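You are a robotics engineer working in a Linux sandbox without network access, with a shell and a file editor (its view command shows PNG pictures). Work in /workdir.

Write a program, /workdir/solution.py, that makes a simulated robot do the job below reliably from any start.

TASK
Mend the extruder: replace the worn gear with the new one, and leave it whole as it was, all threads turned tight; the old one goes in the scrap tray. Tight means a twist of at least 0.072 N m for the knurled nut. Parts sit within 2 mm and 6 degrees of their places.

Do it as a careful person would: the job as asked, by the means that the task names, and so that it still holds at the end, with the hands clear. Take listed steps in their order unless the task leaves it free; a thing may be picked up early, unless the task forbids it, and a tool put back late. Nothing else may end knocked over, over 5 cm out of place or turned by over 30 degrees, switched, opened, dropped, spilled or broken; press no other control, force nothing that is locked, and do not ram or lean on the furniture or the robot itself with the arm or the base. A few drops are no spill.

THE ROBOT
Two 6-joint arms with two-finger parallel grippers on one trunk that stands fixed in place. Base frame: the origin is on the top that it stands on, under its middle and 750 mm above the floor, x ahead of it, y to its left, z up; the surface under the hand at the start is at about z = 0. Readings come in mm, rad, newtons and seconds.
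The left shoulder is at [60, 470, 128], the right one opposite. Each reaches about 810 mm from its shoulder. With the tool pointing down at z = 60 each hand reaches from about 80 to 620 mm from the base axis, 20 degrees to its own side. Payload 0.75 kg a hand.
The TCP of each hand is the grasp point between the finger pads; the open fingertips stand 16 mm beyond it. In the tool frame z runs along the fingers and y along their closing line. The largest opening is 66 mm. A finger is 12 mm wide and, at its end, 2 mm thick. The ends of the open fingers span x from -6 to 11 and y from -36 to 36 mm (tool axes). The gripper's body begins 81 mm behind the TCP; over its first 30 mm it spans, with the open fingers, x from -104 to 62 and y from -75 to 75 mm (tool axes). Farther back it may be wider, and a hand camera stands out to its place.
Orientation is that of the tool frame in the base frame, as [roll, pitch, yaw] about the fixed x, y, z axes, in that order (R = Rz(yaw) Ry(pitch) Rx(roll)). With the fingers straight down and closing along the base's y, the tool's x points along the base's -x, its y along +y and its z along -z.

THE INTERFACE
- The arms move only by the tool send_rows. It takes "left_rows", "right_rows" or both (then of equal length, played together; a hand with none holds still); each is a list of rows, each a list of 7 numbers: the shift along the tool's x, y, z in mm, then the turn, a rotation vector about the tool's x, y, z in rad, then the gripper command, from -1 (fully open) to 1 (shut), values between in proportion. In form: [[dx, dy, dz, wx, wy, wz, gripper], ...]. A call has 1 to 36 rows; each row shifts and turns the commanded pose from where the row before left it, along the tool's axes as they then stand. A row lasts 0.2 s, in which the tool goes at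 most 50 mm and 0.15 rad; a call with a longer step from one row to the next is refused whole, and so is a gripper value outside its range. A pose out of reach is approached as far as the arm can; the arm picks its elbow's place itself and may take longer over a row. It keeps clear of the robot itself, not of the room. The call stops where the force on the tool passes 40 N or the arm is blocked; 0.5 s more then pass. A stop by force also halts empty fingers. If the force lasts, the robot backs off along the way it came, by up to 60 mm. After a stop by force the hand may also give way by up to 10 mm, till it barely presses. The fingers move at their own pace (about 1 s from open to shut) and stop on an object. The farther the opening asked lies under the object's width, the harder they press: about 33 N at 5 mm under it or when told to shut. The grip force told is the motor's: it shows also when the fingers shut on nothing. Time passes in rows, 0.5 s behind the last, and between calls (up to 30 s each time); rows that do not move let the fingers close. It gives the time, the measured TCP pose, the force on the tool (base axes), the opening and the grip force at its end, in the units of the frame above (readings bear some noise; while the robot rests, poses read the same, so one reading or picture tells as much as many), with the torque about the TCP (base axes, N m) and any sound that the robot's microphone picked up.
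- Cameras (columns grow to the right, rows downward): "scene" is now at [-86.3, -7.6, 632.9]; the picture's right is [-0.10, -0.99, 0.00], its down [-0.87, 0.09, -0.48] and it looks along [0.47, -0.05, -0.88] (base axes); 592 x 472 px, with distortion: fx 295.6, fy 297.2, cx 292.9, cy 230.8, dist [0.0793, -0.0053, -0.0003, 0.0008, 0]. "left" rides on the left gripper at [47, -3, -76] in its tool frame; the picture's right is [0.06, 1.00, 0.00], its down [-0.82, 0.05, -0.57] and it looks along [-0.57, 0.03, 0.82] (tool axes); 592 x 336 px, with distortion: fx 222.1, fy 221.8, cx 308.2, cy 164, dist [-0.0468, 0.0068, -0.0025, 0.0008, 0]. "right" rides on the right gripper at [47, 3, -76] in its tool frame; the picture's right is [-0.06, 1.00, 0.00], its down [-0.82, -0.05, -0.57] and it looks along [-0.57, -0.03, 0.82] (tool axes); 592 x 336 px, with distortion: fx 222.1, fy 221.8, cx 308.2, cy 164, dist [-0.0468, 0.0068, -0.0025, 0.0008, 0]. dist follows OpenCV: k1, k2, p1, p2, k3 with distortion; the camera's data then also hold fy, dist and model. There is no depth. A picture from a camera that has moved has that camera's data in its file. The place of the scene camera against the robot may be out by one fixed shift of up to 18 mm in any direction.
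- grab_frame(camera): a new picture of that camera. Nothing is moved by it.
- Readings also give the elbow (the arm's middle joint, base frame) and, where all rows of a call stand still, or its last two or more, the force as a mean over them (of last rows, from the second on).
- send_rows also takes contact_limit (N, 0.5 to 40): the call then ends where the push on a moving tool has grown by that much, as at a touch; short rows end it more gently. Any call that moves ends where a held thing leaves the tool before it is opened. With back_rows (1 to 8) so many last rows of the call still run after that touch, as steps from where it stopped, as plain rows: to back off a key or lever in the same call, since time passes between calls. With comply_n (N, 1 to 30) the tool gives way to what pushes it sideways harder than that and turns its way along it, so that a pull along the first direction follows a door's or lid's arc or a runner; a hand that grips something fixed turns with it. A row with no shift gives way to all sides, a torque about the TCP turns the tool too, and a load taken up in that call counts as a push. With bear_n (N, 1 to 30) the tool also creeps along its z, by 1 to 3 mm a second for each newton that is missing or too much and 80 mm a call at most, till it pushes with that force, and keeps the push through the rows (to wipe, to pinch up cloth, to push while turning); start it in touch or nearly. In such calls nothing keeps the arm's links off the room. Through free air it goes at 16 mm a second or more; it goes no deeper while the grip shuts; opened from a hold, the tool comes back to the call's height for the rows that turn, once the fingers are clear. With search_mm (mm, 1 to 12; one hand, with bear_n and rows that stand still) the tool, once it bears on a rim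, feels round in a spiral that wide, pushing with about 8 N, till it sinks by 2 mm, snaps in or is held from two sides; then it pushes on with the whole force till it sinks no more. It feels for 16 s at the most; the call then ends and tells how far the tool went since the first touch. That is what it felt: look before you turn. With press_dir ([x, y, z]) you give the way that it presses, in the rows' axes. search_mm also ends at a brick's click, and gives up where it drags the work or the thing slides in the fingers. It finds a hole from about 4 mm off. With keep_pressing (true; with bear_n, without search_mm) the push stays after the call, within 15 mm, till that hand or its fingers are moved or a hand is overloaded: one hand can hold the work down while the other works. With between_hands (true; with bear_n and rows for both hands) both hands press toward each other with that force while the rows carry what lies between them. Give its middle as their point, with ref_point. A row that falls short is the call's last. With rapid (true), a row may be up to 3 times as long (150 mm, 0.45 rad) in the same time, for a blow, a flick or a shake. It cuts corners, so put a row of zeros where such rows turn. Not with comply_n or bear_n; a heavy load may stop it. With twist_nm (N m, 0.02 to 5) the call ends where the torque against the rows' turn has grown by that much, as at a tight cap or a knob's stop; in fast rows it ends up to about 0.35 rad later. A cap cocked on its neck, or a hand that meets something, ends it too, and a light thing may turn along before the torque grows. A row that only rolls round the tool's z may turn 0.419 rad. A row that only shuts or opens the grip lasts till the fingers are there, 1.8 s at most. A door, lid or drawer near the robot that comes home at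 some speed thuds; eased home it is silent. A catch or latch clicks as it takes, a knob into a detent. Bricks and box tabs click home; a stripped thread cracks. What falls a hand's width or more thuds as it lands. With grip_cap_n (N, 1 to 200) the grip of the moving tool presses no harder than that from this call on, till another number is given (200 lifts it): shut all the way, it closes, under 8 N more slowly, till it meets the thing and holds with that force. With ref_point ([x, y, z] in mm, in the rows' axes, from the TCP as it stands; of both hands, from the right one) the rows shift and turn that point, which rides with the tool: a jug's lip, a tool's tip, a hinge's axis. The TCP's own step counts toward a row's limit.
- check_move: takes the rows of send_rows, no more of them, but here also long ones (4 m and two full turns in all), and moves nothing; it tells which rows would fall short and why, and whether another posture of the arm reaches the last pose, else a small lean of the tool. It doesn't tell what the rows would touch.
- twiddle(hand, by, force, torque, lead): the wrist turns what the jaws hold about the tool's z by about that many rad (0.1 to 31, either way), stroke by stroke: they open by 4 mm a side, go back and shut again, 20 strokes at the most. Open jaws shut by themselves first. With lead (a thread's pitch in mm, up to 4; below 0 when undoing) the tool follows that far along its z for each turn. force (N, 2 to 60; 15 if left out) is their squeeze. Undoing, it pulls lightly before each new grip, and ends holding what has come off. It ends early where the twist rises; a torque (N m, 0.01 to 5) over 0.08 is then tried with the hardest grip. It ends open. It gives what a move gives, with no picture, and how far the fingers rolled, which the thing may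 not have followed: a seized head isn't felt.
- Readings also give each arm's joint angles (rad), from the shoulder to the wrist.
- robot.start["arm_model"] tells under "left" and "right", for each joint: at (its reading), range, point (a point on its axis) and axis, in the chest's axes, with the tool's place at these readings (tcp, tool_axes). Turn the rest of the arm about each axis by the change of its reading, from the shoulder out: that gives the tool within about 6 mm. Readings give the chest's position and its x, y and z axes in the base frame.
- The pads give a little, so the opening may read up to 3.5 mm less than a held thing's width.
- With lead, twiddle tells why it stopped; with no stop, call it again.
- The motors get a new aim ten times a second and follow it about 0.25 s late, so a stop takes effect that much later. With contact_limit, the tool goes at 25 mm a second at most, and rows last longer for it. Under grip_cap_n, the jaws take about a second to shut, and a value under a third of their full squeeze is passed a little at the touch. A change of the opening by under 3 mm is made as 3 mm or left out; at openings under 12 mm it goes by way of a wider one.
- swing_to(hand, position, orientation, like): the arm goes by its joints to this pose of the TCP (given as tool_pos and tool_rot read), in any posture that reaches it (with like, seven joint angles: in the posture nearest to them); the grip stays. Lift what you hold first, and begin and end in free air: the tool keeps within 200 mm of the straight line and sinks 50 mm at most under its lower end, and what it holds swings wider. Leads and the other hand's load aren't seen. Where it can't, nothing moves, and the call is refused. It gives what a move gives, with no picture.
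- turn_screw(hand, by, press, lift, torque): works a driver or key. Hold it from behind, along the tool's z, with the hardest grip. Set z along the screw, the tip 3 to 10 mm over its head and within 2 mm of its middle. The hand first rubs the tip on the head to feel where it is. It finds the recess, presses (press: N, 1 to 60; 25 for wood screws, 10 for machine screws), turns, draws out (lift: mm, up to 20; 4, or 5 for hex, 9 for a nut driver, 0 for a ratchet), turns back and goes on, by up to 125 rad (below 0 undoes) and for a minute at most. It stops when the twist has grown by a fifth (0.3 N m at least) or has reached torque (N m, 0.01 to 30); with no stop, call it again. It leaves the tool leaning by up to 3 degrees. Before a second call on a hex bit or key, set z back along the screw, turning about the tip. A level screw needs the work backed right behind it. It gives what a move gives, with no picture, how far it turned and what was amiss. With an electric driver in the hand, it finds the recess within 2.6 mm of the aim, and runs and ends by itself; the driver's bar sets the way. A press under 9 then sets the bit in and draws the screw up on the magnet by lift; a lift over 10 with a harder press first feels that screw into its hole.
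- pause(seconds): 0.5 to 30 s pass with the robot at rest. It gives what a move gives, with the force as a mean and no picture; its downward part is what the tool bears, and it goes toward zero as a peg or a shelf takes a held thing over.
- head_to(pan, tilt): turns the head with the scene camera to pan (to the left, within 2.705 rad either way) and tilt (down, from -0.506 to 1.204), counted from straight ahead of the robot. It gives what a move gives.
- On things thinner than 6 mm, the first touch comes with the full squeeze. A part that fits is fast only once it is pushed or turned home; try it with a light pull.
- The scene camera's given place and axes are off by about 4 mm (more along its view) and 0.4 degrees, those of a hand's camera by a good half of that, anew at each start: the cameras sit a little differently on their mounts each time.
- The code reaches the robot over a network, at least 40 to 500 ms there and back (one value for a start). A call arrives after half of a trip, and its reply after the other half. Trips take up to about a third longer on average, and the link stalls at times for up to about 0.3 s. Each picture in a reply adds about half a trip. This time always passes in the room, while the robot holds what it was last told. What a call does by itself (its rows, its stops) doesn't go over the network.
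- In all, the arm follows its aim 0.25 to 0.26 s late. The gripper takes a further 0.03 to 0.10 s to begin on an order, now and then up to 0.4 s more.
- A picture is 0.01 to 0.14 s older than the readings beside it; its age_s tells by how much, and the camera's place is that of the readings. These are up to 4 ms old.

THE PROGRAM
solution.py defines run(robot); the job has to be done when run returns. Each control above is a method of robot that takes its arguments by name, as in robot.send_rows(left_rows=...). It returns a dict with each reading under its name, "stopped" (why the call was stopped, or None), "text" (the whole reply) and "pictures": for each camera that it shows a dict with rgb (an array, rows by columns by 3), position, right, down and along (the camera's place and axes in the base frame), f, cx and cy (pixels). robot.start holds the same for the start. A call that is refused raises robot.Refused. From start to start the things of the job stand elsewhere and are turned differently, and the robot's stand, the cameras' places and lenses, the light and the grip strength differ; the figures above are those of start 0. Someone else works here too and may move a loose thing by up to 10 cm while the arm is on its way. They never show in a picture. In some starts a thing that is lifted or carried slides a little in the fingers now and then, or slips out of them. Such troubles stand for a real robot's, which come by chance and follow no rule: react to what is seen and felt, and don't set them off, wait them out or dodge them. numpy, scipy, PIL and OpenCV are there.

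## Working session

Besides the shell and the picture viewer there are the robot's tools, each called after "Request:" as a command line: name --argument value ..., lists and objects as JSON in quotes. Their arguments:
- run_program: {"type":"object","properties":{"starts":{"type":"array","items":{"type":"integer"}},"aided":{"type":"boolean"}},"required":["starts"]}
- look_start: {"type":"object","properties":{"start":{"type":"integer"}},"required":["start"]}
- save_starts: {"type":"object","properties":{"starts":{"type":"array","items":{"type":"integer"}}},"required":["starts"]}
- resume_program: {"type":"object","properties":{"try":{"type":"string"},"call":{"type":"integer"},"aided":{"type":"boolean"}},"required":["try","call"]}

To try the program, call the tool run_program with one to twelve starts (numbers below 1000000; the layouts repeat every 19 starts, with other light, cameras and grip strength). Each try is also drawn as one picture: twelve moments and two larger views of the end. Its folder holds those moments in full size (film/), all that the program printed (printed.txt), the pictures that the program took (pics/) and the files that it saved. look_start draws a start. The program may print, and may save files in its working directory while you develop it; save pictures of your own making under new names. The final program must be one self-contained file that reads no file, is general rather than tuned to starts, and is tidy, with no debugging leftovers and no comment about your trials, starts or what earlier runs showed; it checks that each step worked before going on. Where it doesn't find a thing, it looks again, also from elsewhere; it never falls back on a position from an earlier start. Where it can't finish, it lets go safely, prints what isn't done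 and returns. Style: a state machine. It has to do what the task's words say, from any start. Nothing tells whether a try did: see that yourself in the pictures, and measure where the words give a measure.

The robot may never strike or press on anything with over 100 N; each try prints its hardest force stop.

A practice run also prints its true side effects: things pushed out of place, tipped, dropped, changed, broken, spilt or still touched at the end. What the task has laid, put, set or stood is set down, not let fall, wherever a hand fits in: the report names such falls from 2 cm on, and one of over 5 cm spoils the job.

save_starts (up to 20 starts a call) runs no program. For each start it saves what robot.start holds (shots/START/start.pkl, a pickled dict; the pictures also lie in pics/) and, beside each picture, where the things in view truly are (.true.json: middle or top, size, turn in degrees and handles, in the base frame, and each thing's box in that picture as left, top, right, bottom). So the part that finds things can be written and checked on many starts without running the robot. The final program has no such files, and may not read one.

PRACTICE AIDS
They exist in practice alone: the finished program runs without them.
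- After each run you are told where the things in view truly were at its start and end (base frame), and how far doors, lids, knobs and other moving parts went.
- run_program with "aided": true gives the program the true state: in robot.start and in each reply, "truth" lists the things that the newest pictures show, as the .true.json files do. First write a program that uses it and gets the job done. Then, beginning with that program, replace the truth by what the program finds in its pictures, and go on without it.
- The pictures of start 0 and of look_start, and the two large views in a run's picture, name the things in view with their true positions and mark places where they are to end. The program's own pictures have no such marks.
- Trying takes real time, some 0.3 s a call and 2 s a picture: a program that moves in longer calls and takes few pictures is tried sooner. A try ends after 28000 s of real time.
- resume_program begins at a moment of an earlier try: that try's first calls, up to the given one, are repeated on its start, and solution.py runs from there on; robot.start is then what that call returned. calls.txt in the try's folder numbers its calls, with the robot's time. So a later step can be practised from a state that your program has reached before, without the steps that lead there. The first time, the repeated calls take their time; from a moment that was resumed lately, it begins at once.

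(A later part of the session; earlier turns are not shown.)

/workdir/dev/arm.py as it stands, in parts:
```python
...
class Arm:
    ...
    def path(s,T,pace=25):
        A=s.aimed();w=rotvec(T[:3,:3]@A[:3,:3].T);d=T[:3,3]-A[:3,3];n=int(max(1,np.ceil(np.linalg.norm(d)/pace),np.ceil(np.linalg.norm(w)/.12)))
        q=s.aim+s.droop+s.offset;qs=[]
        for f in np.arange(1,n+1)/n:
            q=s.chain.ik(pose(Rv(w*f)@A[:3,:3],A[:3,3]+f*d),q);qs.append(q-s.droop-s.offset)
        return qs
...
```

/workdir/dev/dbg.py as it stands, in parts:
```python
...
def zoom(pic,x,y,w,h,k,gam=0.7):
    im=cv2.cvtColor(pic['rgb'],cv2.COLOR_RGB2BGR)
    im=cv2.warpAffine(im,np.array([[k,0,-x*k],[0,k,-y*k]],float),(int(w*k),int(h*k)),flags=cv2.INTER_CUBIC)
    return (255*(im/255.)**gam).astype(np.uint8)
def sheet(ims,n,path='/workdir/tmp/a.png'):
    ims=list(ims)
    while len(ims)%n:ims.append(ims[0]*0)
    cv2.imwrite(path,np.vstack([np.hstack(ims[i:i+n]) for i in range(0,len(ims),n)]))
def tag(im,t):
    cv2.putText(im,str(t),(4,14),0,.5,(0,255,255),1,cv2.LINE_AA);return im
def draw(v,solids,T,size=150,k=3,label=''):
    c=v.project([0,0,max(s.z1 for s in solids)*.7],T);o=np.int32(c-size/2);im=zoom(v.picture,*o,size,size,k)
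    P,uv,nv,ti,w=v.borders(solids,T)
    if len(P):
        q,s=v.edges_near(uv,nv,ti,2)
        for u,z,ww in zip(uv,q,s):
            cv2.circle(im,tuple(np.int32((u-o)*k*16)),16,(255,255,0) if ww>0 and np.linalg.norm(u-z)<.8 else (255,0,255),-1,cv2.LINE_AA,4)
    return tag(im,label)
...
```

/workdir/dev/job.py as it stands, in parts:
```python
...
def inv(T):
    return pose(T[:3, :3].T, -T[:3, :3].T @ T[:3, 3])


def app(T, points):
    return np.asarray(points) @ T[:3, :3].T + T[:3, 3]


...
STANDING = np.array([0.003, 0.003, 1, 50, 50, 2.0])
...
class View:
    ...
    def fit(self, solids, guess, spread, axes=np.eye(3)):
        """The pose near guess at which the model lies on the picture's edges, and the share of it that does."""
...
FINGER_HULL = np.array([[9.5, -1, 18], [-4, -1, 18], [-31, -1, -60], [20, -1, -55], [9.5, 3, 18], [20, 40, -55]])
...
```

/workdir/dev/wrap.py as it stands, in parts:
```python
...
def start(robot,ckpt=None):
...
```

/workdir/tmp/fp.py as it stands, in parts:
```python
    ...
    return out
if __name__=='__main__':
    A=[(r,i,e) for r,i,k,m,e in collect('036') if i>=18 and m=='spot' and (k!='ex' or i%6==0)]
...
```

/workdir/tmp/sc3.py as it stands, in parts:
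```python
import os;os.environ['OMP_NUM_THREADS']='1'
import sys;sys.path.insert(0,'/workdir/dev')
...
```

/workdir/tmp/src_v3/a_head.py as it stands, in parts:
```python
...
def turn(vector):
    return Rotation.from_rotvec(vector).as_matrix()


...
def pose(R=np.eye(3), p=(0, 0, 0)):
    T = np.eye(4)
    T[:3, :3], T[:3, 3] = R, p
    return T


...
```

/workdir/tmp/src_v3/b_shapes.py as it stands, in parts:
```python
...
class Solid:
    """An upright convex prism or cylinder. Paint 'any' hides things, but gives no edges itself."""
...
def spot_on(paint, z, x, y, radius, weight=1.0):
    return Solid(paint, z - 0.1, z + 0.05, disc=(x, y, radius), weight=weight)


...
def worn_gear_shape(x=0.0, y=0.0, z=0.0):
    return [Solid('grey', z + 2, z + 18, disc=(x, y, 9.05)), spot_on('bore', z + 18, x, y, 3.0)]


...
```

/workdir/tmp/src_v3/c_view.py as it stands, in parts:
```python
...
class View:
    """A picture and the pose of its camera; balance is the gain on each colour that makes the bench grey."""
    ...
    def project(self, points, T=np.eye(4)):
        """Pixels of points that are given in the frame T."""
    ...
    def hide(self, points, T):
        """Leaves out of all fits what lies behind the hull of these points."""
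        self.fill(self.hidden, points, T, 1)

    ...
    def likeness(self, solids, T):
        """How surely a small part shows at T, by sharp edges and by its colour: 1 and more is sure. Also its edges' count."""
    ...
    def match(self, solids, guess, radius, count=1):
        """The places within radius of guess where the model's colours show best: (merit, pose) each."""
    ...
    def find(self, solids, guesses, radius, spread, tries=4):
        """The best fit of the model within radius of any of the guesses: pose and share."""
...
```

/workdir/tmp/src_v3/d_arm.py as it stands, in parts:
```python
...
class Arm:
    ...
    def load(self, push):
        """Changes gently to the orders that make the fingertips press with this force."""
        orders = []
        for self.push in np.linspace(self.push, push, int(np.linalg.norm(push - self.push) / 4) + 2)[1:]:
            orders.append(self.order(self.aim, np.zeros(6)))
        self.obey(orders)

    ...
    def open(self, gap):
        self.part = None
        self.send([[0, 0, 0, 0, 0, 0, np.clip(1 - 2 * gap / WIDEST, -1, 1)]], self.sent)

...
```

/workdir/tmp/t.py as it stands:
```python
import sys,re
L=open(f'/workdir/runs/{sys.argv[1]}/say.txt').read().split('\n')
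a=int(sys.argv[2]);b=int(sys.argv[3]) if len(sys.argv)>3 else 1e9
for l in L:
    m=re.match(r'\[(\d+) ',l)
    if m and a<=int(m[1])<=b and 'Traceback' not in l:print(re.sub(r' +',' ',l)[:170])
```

```bash
cd /workdir; python tmp/t.py 039_start17 374 450; echo ...; python tmp/t.py 039_start17 501 576
```

```text
[374 552s] STATE scrap_gear [('extruder', [128.0, -244.0, 46.0], -141.0, 0), ('extruder cover', [212.0, -93.0, 9.0], 0.0, 0), ('new gear', [210.0, -10.0, 13.0], -88.0, 0)
[379 563s] like [ 1.14 80. ]
[379 563s] find v42 0.77 at [172.14 60.65 0.57] -71.3 moved [ 9.18 -0.45 0.39]
[382 565s] like [ 1.28 80. ]
[382 565s] find v43 0.87 at [172.39 60.7 0.98] -76.1 moved [0.26 0.05 0.41]
[385 570s] settle 2 [-0.22 -0.69 0.56] [-0.13 -0.14 0.45]
[386 571s] settle 1 [-0.3 -0.19 -0.14] [-0.26 -0.24 0.39]
[387 572s] shut 16.7
[389 576s] STOPPED stopped in row 4 (left hand): the held thing left the tool; the commanded pose is now the measured one
[390 577s] Trouble in scrap_gear: the worn gear has slipped out
[390 577s] STATE recover [('extruder', [128.0, -244.0, 46.0], -141.0, 0), ('extruder cover', [212.0, -93.0, 9.0], 0.0, 0), ('new gear', [210.0, -10.0, 13.0], -88.0, 0), (
[394 584s] glance v44 True 0.87 [ 128.48 -240.4 0.56] -141.4
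[395 585s] STATE search [('extruder', [128.0, -244.0, 46.0], -141.0, 0), ('extruder cover', [212.0, -93.0, 9.0], 0.0, 0), ('new gear', [210.0, -10.0, 13.0], -88.0, 0), ('
[400 593s] recognise v45 worn gear [184.58 72.62 138.85] (array([193.87, 35.55, 9.5 ]), array([ 1. , -0.02, 0. ]), array([ 0.99, 54. ]))
[403 599s] recognise v46 worn gear [193.87 35.55 9.5 ] (array([197.41, 37.27, 10.48]), array([-1. , 0.09, 0. ]), array([ 0.87, 47. ]))
[403 599s] STATE rescue [('extruder', [128.0, -244.0, 46.0], -141.0, 0), ('extruder cover', [212.0, -93.0, 9.0], 0.0, 0), ('new gear', [210.0, -10.0, 13.0], -88.0, 0), ('
[405 604s] place [156. 78. 0.18]
[409 610s] like [ 0.75 73. ]
[409 610s] find v47 0.63 at [206.05 35.93 10.94] 173.9 moved [-0.32 -0.4 0.45]
[409 610s] Trouble in rescue: the worn gear is not where it was
[409 610s] STATE recover [('extruder', [128.0, -244.0, 46.0], -141.0, 0), ('extruder cover', [212.0, -93.0, 9.0], 0.0, 0), ('new gear', [210.0, -10.0, 13.0], -88.0, 0), (
[410 611s] load [0. 0. 0.] at [193.38 30.61 70.85] F [-0.2 0.5 -1.7]
[417 621s] glance v48 True 0.91 [ 128.49 -240.52 0.62] -141.5
[418 623s] STATE search [('extruder', [128.0, -244.0, 46.0], -141.0, 0), ('extruder cover', [212.0, -93.0, 9.0], 0.0, 0), ('new gear', [210.0, -10.0, 13.0], -88.0, 0), ('
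[423 630s] recognise v49 worn gear [197.41 37.27 10.48] (array([194.92, 34.78, 11.33]), array([0.02, 1. , 0. ]), array([ 0.94, 53. ]))
[426 636s] recognise v50 worn gear [194.92 34.78 11.33] (array([196.26, 37.56, 8.83]), array([-0.03, -1. , 0. ]), array([ 0.94, 54. ]))
[426 636s] STATE rescue [('extruder', [128.0, -244.0, 46.0], -141.0, 0), ('extruder cover', [212.0, -93.0, 9.0], 0.0, 0), ('new gear', [210.0, -10.0, 13.0], -88.0, 0), ('
[428 640s] place [164. 78. 0.18]
[432 647s] like [ 0.91 54. ]
[432 647s] find v51 0.76 at [196.99 46.87 10.15] -89.2 moved [0.82 0.31 1.33]
[432 647s] Trouble in rescue: a pose is out of reach
[432 647s] STATE recover [('extruder', [128.0, -244.0, 46.0], -141.0, 0), ('extruder cover', [212.0, -93.0, 9.0], 0.0, 0), ('new gear', [210.0, -10.0, 13.0], -88.0, 0), (
[433 648s] load [0. 0. 0.] at [193.39 31.84 70.2 ] F [-0.5 -0.2 -2. ]
[440 658s] glance v52 True 0.89 [ 128.43 -240.39 0.53] -141.5
[441 659s] STATE rescue [('extruder', [128.0, -244.0, 46.0], -141.0, 0), ('extruder cover', [212.0, -93.0, 9.0], 0.0, 0), ('new gear', [210.0, -10.0, 13.0], -88.0, 0), ('
[443 661s] place [156. 78. 0.18]
[447 667s] like [ 0.87 54. ]
[447 667s] find v53 0.69 at [196.41 46.83 9.93] -88.0 moved [-0.41 -0.03 -0.22]
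[447 667s] Trouble in rescue: a pose is out of reach
[447 667s] STATE recover [('extruder', [128.0, -244.0, 46.0], -141.0, 0), ('extruder cover', [212.0, -93.0, 9.0], 0.0, 0), ('new gear', [210.0, -10.0, 13.0], -88.0, 0), (
[448 668s] load [0. 0. 0.] at [192.98 31.5 71.25] F [-1.4 0.8 -1.6]
...
[501 742s] STATE rescue [('extruder', [128.0, -244.0, 46.0], -141.0, 0), ('extruder cover', [212.0, -93.0, 9.0], 0.0, 0), ('new gear', [210.0, -10.0, 13.0], -88.0, 0), ('
[503 744s] place [164. 78. 0.18]
[507 750s] like [ 0.91 54. ]
[507 750s] find v61 0.76 at [195.68 47.38 11.51] -92.0 moved [-1.39 0.27 -0.07]
[514 762s] settle 6 [-0.88 0.34 2.15] [-0.13 0.17 0.11]
[518 767s] settle 4 [ 0.35 0.02 -1.24] [-0.02 -0.04 -0.15]
[520 770s] glide -4 True lag [-1.74 4.92 -3.79] z 17.2 Fz [0.0, 0.2]
[521 771s] shut 17.6
[525 775s] hold v62 0.89 [15.32 -0.07 14.81] [-0.11 67.81 0.08]
[527 778s] Trouble in rescue: row 4 steps farther than a row can; nothing moved
[527 778s] STATE recover [('extruder', [128.0, -244.0, 46.0], -141.0, 0), ('extruder cover', [212.0, -93.0, 9.0], 0.0, 0), ('new gear', [210.0, -10.0, 13.0], -88.0, 0), (
[528 780s] load [0. 0. 0.] at [144.67 -54.25 53. ] F [-2.8 8.4 -0.6]
[533 786s] glance v63 True 0.87 [ 128.41 -240.79 0.69] -141.7
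[535 788s] place [124. 158. 0.18]
[538 791s] hold v64 0.96 [15.22 -0.07 14.92] [-0.09 67.77 0.06]
[540 792s] Trouble in recover: row 6 steps farther than a row can; nothing moved
[540 792s] STATE recover [('extruder', [128.0, -244.0, 46.0], -141.0, 0), ('extruder cover', [212.0, -93.0, 9.0], 0.0, 0), ('new gear', [210.0, -10.0, 13.0], -88.0, 0), (
[541 794s] load [0. 0. 0.] at [130.54 38.92 168.72] F [ 0.4 6.5 -2.1]
[546 802s] glance v65 True 0.89 [ 128.59 -240.74 0.58] -141.6
[548 804s] place [124. 158. 0.18]
[551 810s] hold v66 0.78 [14.61 -0.02 15.93] [-0.06 67.95 0.04]
[553 811s] Trouble in recover: row 9 steps farther than a row can; nothing moved
[553 811s] STATE recover [('extruder', [128.0, -244.0, 46.0], -141.0, 0), ('extruder cover', [212.0, -93.0, 9.0], 0.0, 0), ('new gear', [210.0, -10.0, 13.0], -88.0, 0), (
[554 813s] load [0. 0. 0.] at [284.65 130.83 255.36] F [ 3.1 -3. 1.1]
[559 820s] glance v67 True 0.86 [ 128.48 -240.57 0.64] -141.6
[561 822s] place [124. 158. 0.18]
[564 825s] hold v68 0.81 [14.59 -0.04 16.1 ] [-0.04 68.31 0.03]
[566 826s] Trouble in recover: row 1 steps farther than a row can; nothing moved
[566 826s] STATE recover [('extruder', [128.0, -244.0, 46.0], -141.0, 0), ('extruder cover', [212.0, -93.0, 9.0], 0.0, 0), ('new gear', [210.0, -10.0, 13.0], -88.0, 0), (
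[567 828s] load [0. 0. 0.] at [416.41 145.98 288.59] F [-4.6 2.6 -1.8]
[570 830s] place [124. 158. 0.18]
[573 833s] hold v69 0.86 [14.43 -0.08 20.4 ] [-0.05 69.04 0.03]
[576 835s] Not done: the worn gear is not in the scrap tray; the new gear is not home; the cover is not back on; the nuts are not both tight; the last check is not passed
```

View /workdir/runs/039_start17/film.png

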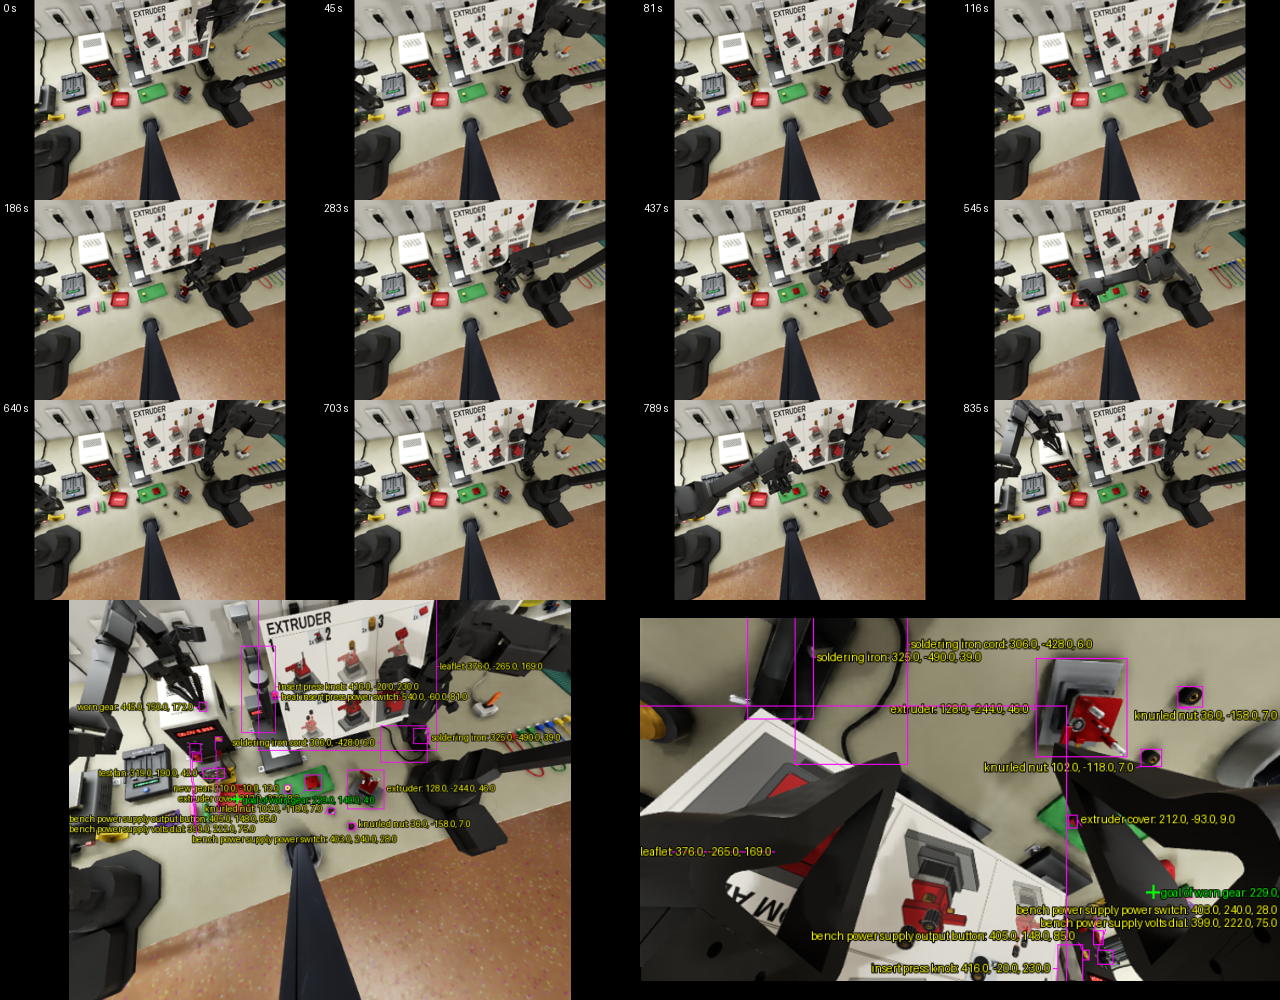

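```bash
cd /workdir; python - <<'E'
import pickle,numpy as np
np.set_printoptions(precision=2,suppress=True,linewidth=200)
C=pickle.load(open('runs/039_start17/calls.pkl','rb'));last={}
for n,k,kw,r in C:
    if n<385:continue
    for t in r.get('truth') or []:
        if t['name'] in('worn gear','scrap tray'):
            v=(t['centre'],t['yaw'],t['tilt'])
            if last.get(t['name'])!=v and n<545:print(n,t['name'],v,np.array(r.get('left_joint angles',[])))
            last[t['name']]=v
s=pickle.load(open('shots/0/start.pkl','rb'));m=s['arm_model']['left'];print(m['range'],np.array(m['point']),m['tcp'],m['at'])
E
for s in 9 16; do grep -E " lift | like |recognise|hold v|HEARD" runs/039_start$s/say.txt | cut -c1-150 | sed 's/  */ /g'; done
```

```text
385 worn gear ([163.0, 58.0, 9.0], -132.0, 0) [1.3  0.38 0.   1.73 0.04 1.06 0.53]
385 scrap tray ([226.0, 137.0, 10.0], -107.0, 0) [1.3  0.38 0.   1.73 0.04 1.06 0.53]
387 worn gear ([163.0, 57.0, 9.0], -132.0, 0) [1.3  0.39 0.   1.74 0.05 1.04 0.53]
388 worn gear ([163.0, 56.0, 37.0], -132.0, 0) [1.3  0.36 0.   1.69 0.05 1.12 0.52]
389 worn gear ([192.0, 34.0, 9.0], 86.0, 90) [1.26 0.22 0.   1.59 0.05 1.35 0.44]
389 scrap tray ([229.0, 149.0, 10.0], -111.0, 0) [1.26 0.22 0.   1.59 0.05 1.35 0.44]
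515 worn gear ([192.0, 35.0, 9.0], 86.0, 90) [ 1.33  0.85  0.    0.99 -0.09  1.83 -0.27]
516 worn gear ([195.0, 36.0, 12.0], 106.0, 52) [ 1.32  0.86  0.    0.98 -0.1   1.83 -0.27]
517 worn gear ([184.0, 41.0, 9.0], 85.0, 90) [ 1.33  0.87  0.    0.98 -0.09  1.83 -0.26]
521 worn gear ([184.0, 41.0, 9.0], 87.0, 90) [ 1.33  0.87  0.    1.   -0.09  1.81 -0.27]
522 worn gear ([186.0, 20.0, 35.0], 87.0, 90) [ 1.33  0.93  0.    0.79 -0.09  1.96 -0.27]
523 worn gear ([188.0, 13.0, 107.0], 87.0, 91) [ 1.33  0.95  0.    0.5  -0.12  2.2  -0.31]
524 worn gear ([188.0, 12.0, 107.0], 87.0, 91) [ 1.33  0.95  0.    0.5  -0.12  2.19 -0.31]
526 worn gear ([183.0, 41.0, 99.0], 88.0, 90) [ 1.32  0.7   0.    0.97 -0.07  1.92 -0.28]
528 worn gear ([130.0, -49.0, 42.0], 118.0, 72) [ 1.31  1.    0.    0.58  0.31  1.87 -0.23]
529 worn gear ([128.0, -67.0, 41.0], 122.0, 71) [ 1.31  1.16  0.    0.27  0.35  1.98 -0.19]
530 worn gear ([153.0, 43.0, 183.0], 101.0, 94) [1.35 0.68 0.   0.74 0.01 2.18 0.07]
534 worn gear ([152.0, 43.0, 184.0], 101.0, 94) [1.35 0.67 0.   0.74 0.01 2.18 0.07]
536 worn gear ([152.0, 54.0, 189.0], 101.0, 95) [ 1.35  0.64  0.    0.79 -0.    2.19  0.07]
537 worn gear ([153.0, 54.0, 188.0], 100.0, 95) [ 1.35  0.64  0.    0.79 -0.01  2.19  0.07]
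539 worn gear ([151.0, 55.0, 189.0], 101.0, 95) [ 1.35  0.63  0.    0.81 -0.    2.19  0.08]
541 worn gear ([121.0, 47.0, 160.0], 96.0, 97) [ 1.43  0.7   0.    0.81 -0.02  2.19  0.1 ]
543 worn gear ([175.0, 348.0, 360.0], 50.0, 132) [ 1.6  -0.5   0.    1.75 -0.73  2.19  0.06]
544 worn gear ([175.0, 349.0, 360.0], 50.0, 133) [ 1.6  -0.5   0.    1.75 -0.74  2.19  0.06]
[[-3.05433, 3.05433], [-1.81514, 1.22173], [0.0, 0.0], [0.03491, 3.10669], [-3.05433, 3.05433], [-1.8326, 2.19911], [-3.05433, 3.05433]] [[ 60.  470.  -48. ]
 [ 60.  470.    0. ]
 [ 60.  470.    0. ]
 [100.8 469.9 303.2]
 [300.1 469.4 320. ]
 [399.7 469.2 328.5]
 [397.6 469.4 223.8]] [395.7, 469.6, 128.8] [0.00244, -0.06231, 0.00017, 1.54863, -0.00192, 1.67552, -0.00681]
[31 56s] like [ 1.39 183. ]
[34 62s] like [ 1.43 123. ]
[37 66s] like [ 1.44 151. ]
[40 71s] like [ 1.43 148. ]
[43 76s] like [ 1.44 144. ]
[46 81s] like [ 1.4 169. ]
[49 87s] like [ 1.42 179. ]
[52 92s] like [ 1.43 137. ]
[55 97s] like [ 1.44 155. ]
[61 108s] recognise v18 new gear [204.17 50.76 9. ] (array([202.38, 45.51, 12.8 ]), array([-0., 0., 1.]), array([ 1.22, 86. ]))
[64 114s] recognise v19 new gear [202.38 45.51 12.8 ] (array([202.68, 45.4 , 11.87]), array([-0., 0., 1.]), array([ 0.89, 89. ]))
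[150 287s] hold v27 1.0 [-1.44 0.04 23.29] [ 0. 0.43 -0. ]
[350 622s] hold v46 0.9 [-0.46 0.02 21.36] [ 0.04 0.07 -0. ]
[387 690s] hold v48 0.82 [ 1.89 0.09 19.23] [ -4.63 -0.38 -179.77]
[464 820s] HEARD pop
[473 840s] hold v53 0.88 [10.4 0.12 29.58] [-0.16 2.87 0. ]
[487 868s] like [ 1.23 81. ]
[490 871s] like [ 1.34 79. ]
[501 891s] like [ 1.41 94. ]
[504 899s] hold v57 0.88 [ 0.45 0.11 27.48] [-0.19 -0.29 -0. ]
[520 930s] like [ 1.14 87. ]
[523 934s] like [ 1.13 88. ]
[536 957s] hold v60 0.86 [ 2.92 -0.04 23.91] [-0.06 -0.62 -0. ]
[540 963s] hold v61 0.81 [ 3.28 0.05 23.15] [-0.03 -0.94 -0. ]
[584 1026s] HEARD snap
[592 1039s] like [ 1.1 113.2]
[603 1063s] hold v64 0.81 [ 2.94 0.08 16.01] [ 0.64 -0.14 -179.97]
[607 1070s] hold v65 0.79 [ 3.05 0.08 15.93] [ 1.39 -0.18 -179.96]
[643 1127s] like [ 1.23 83. ]
[655 1158s] hold v67 0.9 [ 0.62 -0.02 24.44] [-0.41 -1.21 -0. ]
[659 1165s] hold v68 0.93 [ 0.33 -0.05 25.04] [-0.41 -1.17 -0. ]
[768 1369s] like [ 1.2 83. ]
[777 1391s] hold v78 1.0 [ 0.58 -0. 21. ] [-0.06 0.98 0. ]
[781 1398s] hold v79 0.97 [ 0.46 0. 21.24] [-0.06 1.12 0. ]
[970 1724s] lift knurled nut -0.03501385743751939 [(0.83, array([-0.01, 0.04, -0.04]))]
[973 1730s] lift knurled nut 0.17227926793340487 [(0.91, array([-0.04, -0.01, 0.17]))]
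[977 1739s] like [ 1.43 108. ]
[981 1747s] like [ 1.22 80. ]
[31 48s] like [ 1.46 182. ]
[34 52s] like [ 1.39 156. ]
[37 56s] like [ 1.44 124. ]
[40 60s] like [ 1.43 105. ]
[43 64s] like [ 1.42 166. ]
[46 68s] like [ 1.42 110. ]
[49 73s] like [ 1.41 184. ]
[52 77s] like [ 1.43 142. ]
[55 81s] like [ 1.38 183. ]
[61 91s] recognise v18 new gear [230.08 55.99 9. ] (array([217.79, 47.47, 12.74]), array([-0., 0., 1.]), array([ 1.2, 85. ]))
[64 96s] recognise v19 new gear [217.79 47.47 12.74] (array([217.99, 46.68, 11.72]), array([-0., 0., 1.]), array([ 0.85, 88. ]))
[141 229s] hold v27 1.0 [ 0.89 -0.01 20.29] [-0. 0.49 0. ]
[235 382s] hold v35 1.0 [-0.03 -0.06 19.89] [-0.02 -0.21 -0. ]
[271 435s] hold v37 0.83 [ 2.18 -0.04 17.79] [-0.26 0.16 89.97]
[338 532s] HEARD pop
[361 564s] hold v41 0.95 [ 1.82 0.14 28.21] [-0.23 -2.16 -0. ]
[378 591s] like [ 1.29 80. ]
[389 611s] like [ 1.3 119. ]
[392 614s] hold v44 0.89 [ 0.63 0.49 24.04] [ 0.25 -0.14 0. ]
[408 640s] like [ 1.23 88. ]
[416 657s] hold v46 0.8 [ 1.27 -0.14 23.06] [-0.13 -2.36 -0. ]
[420 662s] hold v47 0.81 [ 1.27 -0.08 22.69] [-0.15 -3.05 -0. ]
[465 714s] HEARD snap
[473 727s] like [ 1.25 112.2 ]
[485 748s] hold v50 0.66 [ 1.99 0.06 17.54] [-1.08 -1.09 89.99]
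[488 752s] hold v51 0.72 [ 1.96 0.02 17.58] [-1.11 -1.2 89.94]
[517 786s] like [ 1.2 83. ]
[527 802s] hold v53 0.99 [ 1.24 -0.1 21.08] [-0.18 -0.54 -0. ]
[531 807s] hold v54 0.99 [ 1.45 -0.1 20.76] [-0.15 -0.5 -0. ]
[550 830s] hold v55 0.99 [ 1.38 -0.12 20.86] [-0.13 -0.48 -0. ]
[671 1025s] like [ 1.21 84. ]
[680 1041s] hold v66 0.9 [ 0.99 -0.07 20.33] [-0.09 0.04 0. ]
[684 1046s] hold v67 0.85 [ 0.98 -0.08 20.31] [-0.09 0.03 0. ]
[798 1226s] lift knurled nut -0.32056639044465385 [(0.82, array([-0.06, -0. , -0.32]))]
[801 1229s] lift knurled nut 0.07501897826732318 [(0.95, array([ 0.05, -0.01, 0.08]))]
[805 1236s] like [ 1.42 118. ]
[809 1240s] like [ 1.29 79. ]
```

```bash
cd /workdir; cat > tmp/v1.py <<'E'
import sys;sys.path.insert(0,'/workdir/dev')
from dbg import *
ims=[];cache={}
for a in sys.argv[1:]:
    run,i=a.split(':')
    L=cache.get(run) or pickle.load(open(f'/workdir/runs/{run}/log.pkl','rb'));cache[run]=L
    e=L[int(i)];v=View(e['picture'],e['camera'],e['balance']);v.hidden=e['hidden']
    R=[((v.likeness(f[0],f[3])[0]-.6)*v.likeness(f[0],f[3])[1],k) for k,f in enumerate(e['fits'])]
    f=e['fits'][max(R)[1]];size=int(42*222/np.linalg.norm(f[3][:3,3]-e['camera'][:3,3]))
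    c=v.project([0,0,9],f[3]);o=np.int32(c-size/2)
    a=zoom(v.picture,*np.int32(v.project([0,0,max(s.z1 for s in f[0])*.7],f[3])-size/2),size,size,201/size)[:200,:200]
    ims.append(np.vstack([a,draw(v,f[0],f[3],size,201/size,f'{i} {v.likeness(f[0],f[3])[0]:.2f}')[:200,:200]]))
sheet(ims,min(7,len(ims)))
E
python tmp/v1.py 039_start17:{45,46,47,49,50} 039_start16:19 039_start9:19
```

```text
(no output)
```

View /workdir/tmp/a.png

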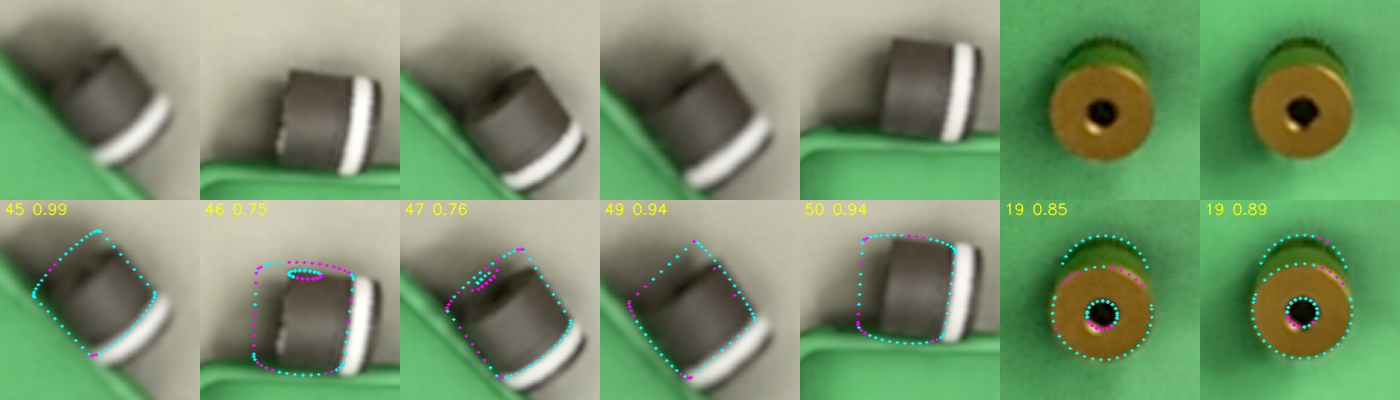

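```bash
cd /workdir; cat > tmp/v2.py <<'E'
import sys;sys.path.insert(0,'/workdir/dev')
from dbg import *
ims=[]
for d in sorted(glob.glob('/workdir/runs/03[69]_*')):
    try:L=pickle.load(open(d+'/log.pkl','rb'))
    except Exception:continue
    k=0
    for i,e in enumerate(L):
        F=[f for f in e['fits'] if len(f[0])==2 and f[0][0].paint in('grey','dark') and f[0][0].z1==18 and f[3][2,2]>.9]
        if not F:continue
        f=max(F,key=lambda f:f[4]);k+=1
        if k not in (1,3):continue
        v=View(e['picture'],e['camera'],e['balance']);size=int(46*222/np.linalg.norm(f[3][:3,3]-e['camera'][:3,3]))
        im=zoom(v.picture,*np.int32(v.project([0,0,9],f[3])-size/2),size,size,181/size)[:180,:180]
        ims.append(tag(im,d[-7:]+':'+str(i)))
sheet(ims[:21],7)
E
python tmp/v2.py
```

```text
(no output)
```

View /workdir/tmp/a.png

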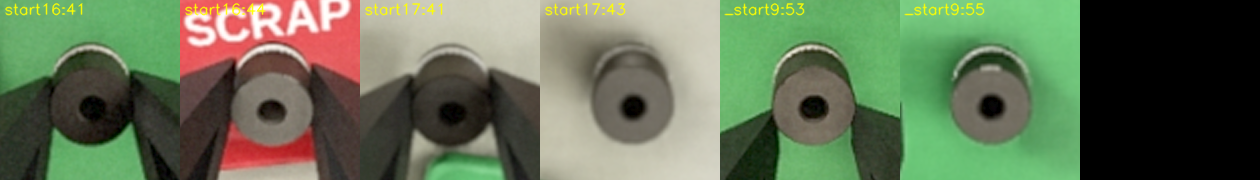

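```bash
cd /workdir; cat > tmp/v3.py <<'E'
import os;os.environ['OMP_NUM_THREADS']='1'
import sys;sys.path.insert(0,'/workdir/dev')
from dbg import *
S=[]
for d in sorted(glob.glob('/workdir/runs/039_*')):
    L=pickle.load(open(d+'/log.pkl','rb'))
    for i,e in enumerate(L):
        F=[f for f in e['fits'] if len(f[0])==2 and f[0][0].paint=='grey']
        if not F:continue
        f=max(F,key=lambda f:f[4]);v=View(e['picture'],e['camera'],e['balance']);v.hidden=e['hidden']*0
        T=f[3]
        if d.endswith('17') and 45<=i<=61:
            R=turn([0,0,np.radians(-4)])@turn([0,-np.pi/2,0]);T=pose(R,np.array([201,36.5,9.3])-R@[0,0,9]);S.append((i,v,T,STANDING))
        elif T[2,2]>.9:
            for side in (1,-1):v.hide((FINGER_HULL+[0,e['gap']/2,0])*[1,side,1],e['camera']@inv(pose(turn(np.radians([-26.89,-28.51,90.23])),[47,2.8,-76.1])))
            S.append((i,v,T,STANDING))
def shape(a,b,r,R):return [Solid('grey',a,18,disc=(0,0,r)),Solid('bright',b,a,disc=(0,0,R),weight=.5),Solid('grey',0,b,disc=(0,0,r),weight=.5),spot_on('bore',18,0,0,3.0)]
def ev(sh,show=False):
    out=[]
    for i,v,T,sp in S:
        P,s=v.find(sh,[T],8,sp) if abs(T[2,2])<.5 else v.fit(sh,T,sp)
        out.append((s,v.likeness(sh,P)[0]))
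        if show:print(i,np.round(out[-1],2),app(P,[0,0,9]),P[:3,2])
    return np.mean(out,0)
if __name__=='__main__':
    for a in (5,6,7):
        for b in (1.5,2.5):
            for r,R in((9,9),(9,9.4),(8.8,9.3)):print(a,b,r,R,ev(shape(a,b,r,R)))
    print('old',ev(worn_gear_shape()))
    ev(shape(6,2.5,9,9.4),True)
E
python tmp/v3.py
```

```text
5 1.5 9 9 [0.85 1.1 ]
5 1.5 9 9.4 [0.83 1.06]
5 1.5 8.8 9.3 [0.83 1.07]
5 2.5 9 9 [0.79 1.01]
5 2.5 9 9.4 [0.8  1.02]
5 2.5 8.8 9.3 [0.79 1.02]
6 1.5 9 9 [0.82 1.06]
6 1.5 9 9.4 [0.79 1.04]
6 1.5 8.8 9.3 [0.82 1.05]
6 2.5 9 9 [0.86 1.11]
6 2.5 9 9.4 [0.86 1.11]
6 2.5 8.8 9.3 [0.87 1.11]
7 1.5 9 9 [0.85 1.06]
7 1.5 9 9.4 [0.77 1.01]
7 1.5 8.8 9.3 [0.76 0.99]
7 2.5 9 9 [0.75 1.01]
7 2.5 9 9.4 [0.78 1.02]
7 2.5 8.8 9.3 [0.76 1.01]
old [0.77 1.02]
41 [0.97 1.17] [212.6  -18.97  38.65] [0.02 0.04 1.  ]
42 [0.96 1.3 ] [211.59 -20.08  12.41] [0. 0. 1.]
44 [0.85 1.29] [195.68 173.86  49.81] [-0.01  0.01  1.  ]
79 [0.95 1.33] [198.81 176.31  14.23] [0. 0. 1.]
41 [0.98 0.94] [160.11  60.62  29.98] [ 0.04 -0.03  1.  ]
42 [0.71 1.13] [172.33  60.89   9.7 ] [ 0. -0.  1.]
43 [0.97 1.31] [172.38  60.76  10.27] [ 0. -0.  1.]
45 [0.88 1.02] [199.74  35.65   8.81] [-1.    0.08  0.  ]
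46 [0.85 1.05] [201.67  36.4    7.71] [-1.    0.08  0.  ]
47 [0.77 0.91] [201.7   36.5    8.32] [-1.    0.08  0.  ]
49 [0.88 1.05] [200.07  35.54   8.34] [-1.    0.09 -0.  ]
50 [0.89 1.11] [201.51  36.54   9.02] [-1.    0.07  0.  ]
51 [0.74 0.92] [201.53  36.62   8.61] [-1.    0.08  0.  ]
53 [0.71 0.89] [202.03  36.51   8.23] [-1.    0.08  0.  ]
55 [0.79 0.92] [201.68  36.72   8.11] [-1.    0.08  0.  ]
57 [0.89 1.  ] [201.73  36.52   8.5 ] [-1.    0.08  0.  ]
59 [0.66 0.87] [202.06  36.35   7.15] [-1.    0.07  0.  ]
61 [0.8  0.95] [201.74  36.36   7.87] [-1.    0.09  0.  ]
53 [0.75 1.19] [198.09 -17.96  33.25] [-0.04  0.02  1.  ]
54 [0.94 1.28] [200.3  -21.19  12.68] [0. 0. 1.]
55 [0.99 1.34] [200.33 -21.15  12.44] [0. 0. 1.]
57 [0.82 1.26] [219.51 170.65  45.25] [-0.    0.01  1.  ]
99 [0.98 1.22] [222.78 171.76  13.04] [-0. -0.  1.]
```

```bash
cd /workdir; python - <<'E'
import pickle,numpy as np,re
np.set_printoptions(precision=2,suppress=True,linewidth=200)
C=pickle.load(open('runs/039_start17/calls.pkl','rb'))
for n,k,kw,r in C:
    if n in(522,523,526,528,529,530,541,543):print(n,k,len(kw.get('left_rows',[])),r['stopped'],r['left_tool_pos'],[l[:300] for l in r['text'].split('\n') if not re.match(r'(left|right)_|time|chest|head|truth',l)][:3],[x for x in r if x not in C[388][3]])
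E
```

```text
522 send_rows 7 None [187.4, 16.3, 42.7] ["left joints allow a turn about the tool's z of: [2.618, -3.316]"] []
523 send_rows 17 None [190.6, 7.8, 114.7] ['left hand out of reach, approached as far as the arm can: row 3 (row 3: joint 5 at its end (1 is at the shoulder); short by 16.0 mm and 0.035 rad)', "left joints allow a turn about the tool's z of: [2.618, -3.316]"] ['left hand out of reach, approached as far as the arm can']
526 send_rows 8 None [183.6, 37.4, 108.0] ["left joints allow a turn about the tool's z of: [2.793, -3.316]"] ['left_mean force', 'right_mean force']
528 send_rows 3 None [137.0, -51.3, 55.1] ["left joints allow a turn about the tool's z of: [2.793, -3.142]"] []
529 send_rows 2 None [136.1, -69.7, 54.4] ['left hand out of reach, approached as far as the arm can: row 1 (row 1: joint 2 at its end (1 is at the shoulder); short by 14.0 mm and 0.035 rad)', "left joints allow a turn about the tool's z of: [2.793, -3.142]"] ['left hand out of reach, approached as far as the arm can']
530 send_rows 17 None [156.5, 38.3, 192.2] ['left hand out of reach, approached as far as the arm can: row 8 (row 8: joint 5 at its end (1 is at the shoulder); short by 21.0 mm and 0.052 rad)', "left joints allow a turn about the tool's z of: [3.142, -2.967]"] ['left hand out of reach, approached as far as the arm can']
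541 send_rows 2 None [123.6, 42.4, 169.2] ['left hand out of reach, approached as far as the arm can: row 2 (row 2: joint 5 at its end (1 is at the shoulder); short by 32.0 mm and 0.07 rad)', "left joints allow a turn about the tool's z of: [3.142, -2.967]"] ['left hand out of reach, approached as far as the arm can']
543 send_rows 16 None [165.3, 345.0, 364.0] ['left hand out of reach, approached as far as the arm can: row 15 (row 15: joint 5 at its end (1 is at the shoulder); short by 8.0 mm and 0.017 rad)', "left joints allow a turn about the tool's z of: [2.967, -2.967]"] ['left hand out of reach, approached as far as the arm can']
```

```bash
cd /workdir; python - <<'E'
import pickle,glob,collections
K=collections.Counter()
for d in sorted(glob.glob('runs/03[6-9]_*')):
    try:C=pickle.load(open(d+'/calls.pkl','rb'))
    except Exception:continue
    for n,k,kw,r in C:
        for x in r:K[x]+=1
        m=[v for x,v in r.items() if 'out of reach' in x]
        if m and 'start17' not in d:print(d,n,str(m)[:160])
print([(k,v) for k,v in K.items() if not k.startswith(('left_','right_'))])
E
```

```text
runs/036_start6 275 ["row 6 (row 6: the arm would meet the robot's body; short by 4.0 mm and 0.017 rad)"]
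[('stopped', 8504), ('text', 8504), ('time', 7472), ("right joints allow a turn about the tool's z of", 5548), ('chest position', 7472), ('chest axes', 7472), ('head pan, tilt', 7472), ('truth', 8504), ("left joints allow a turn about the tool's z of", 965), ('taken', 1032), ('heard', 23), ('stopped in row 14 (right hand)', 3), ('stopped in row 7 (right hand)', 1), ('stopped in row 3 (right hand)', 17), ('stopped in row 11 (right hand)', 3), ('stopped in row 4 (right hand)', 3), ('stopped in row 2 (right hand)', 4), ('stopped in row 6 (right hand)', 2), ('stopped in row 12 (right hand)', 2), ('stopped in row 8 (right hand)', 1), ('stops so far', 2), ('stopped in row 9 (right hand)', 1), ('left hand out of reach, approached as far as the arm can', 17), ('stopped in row 21 (right hand)', 1), ('stopped in row 10 (right hand)', 1), ('stopped in row 4 (left hand)', 1), ('stopped in row 13 (right hand)', 1)]
```

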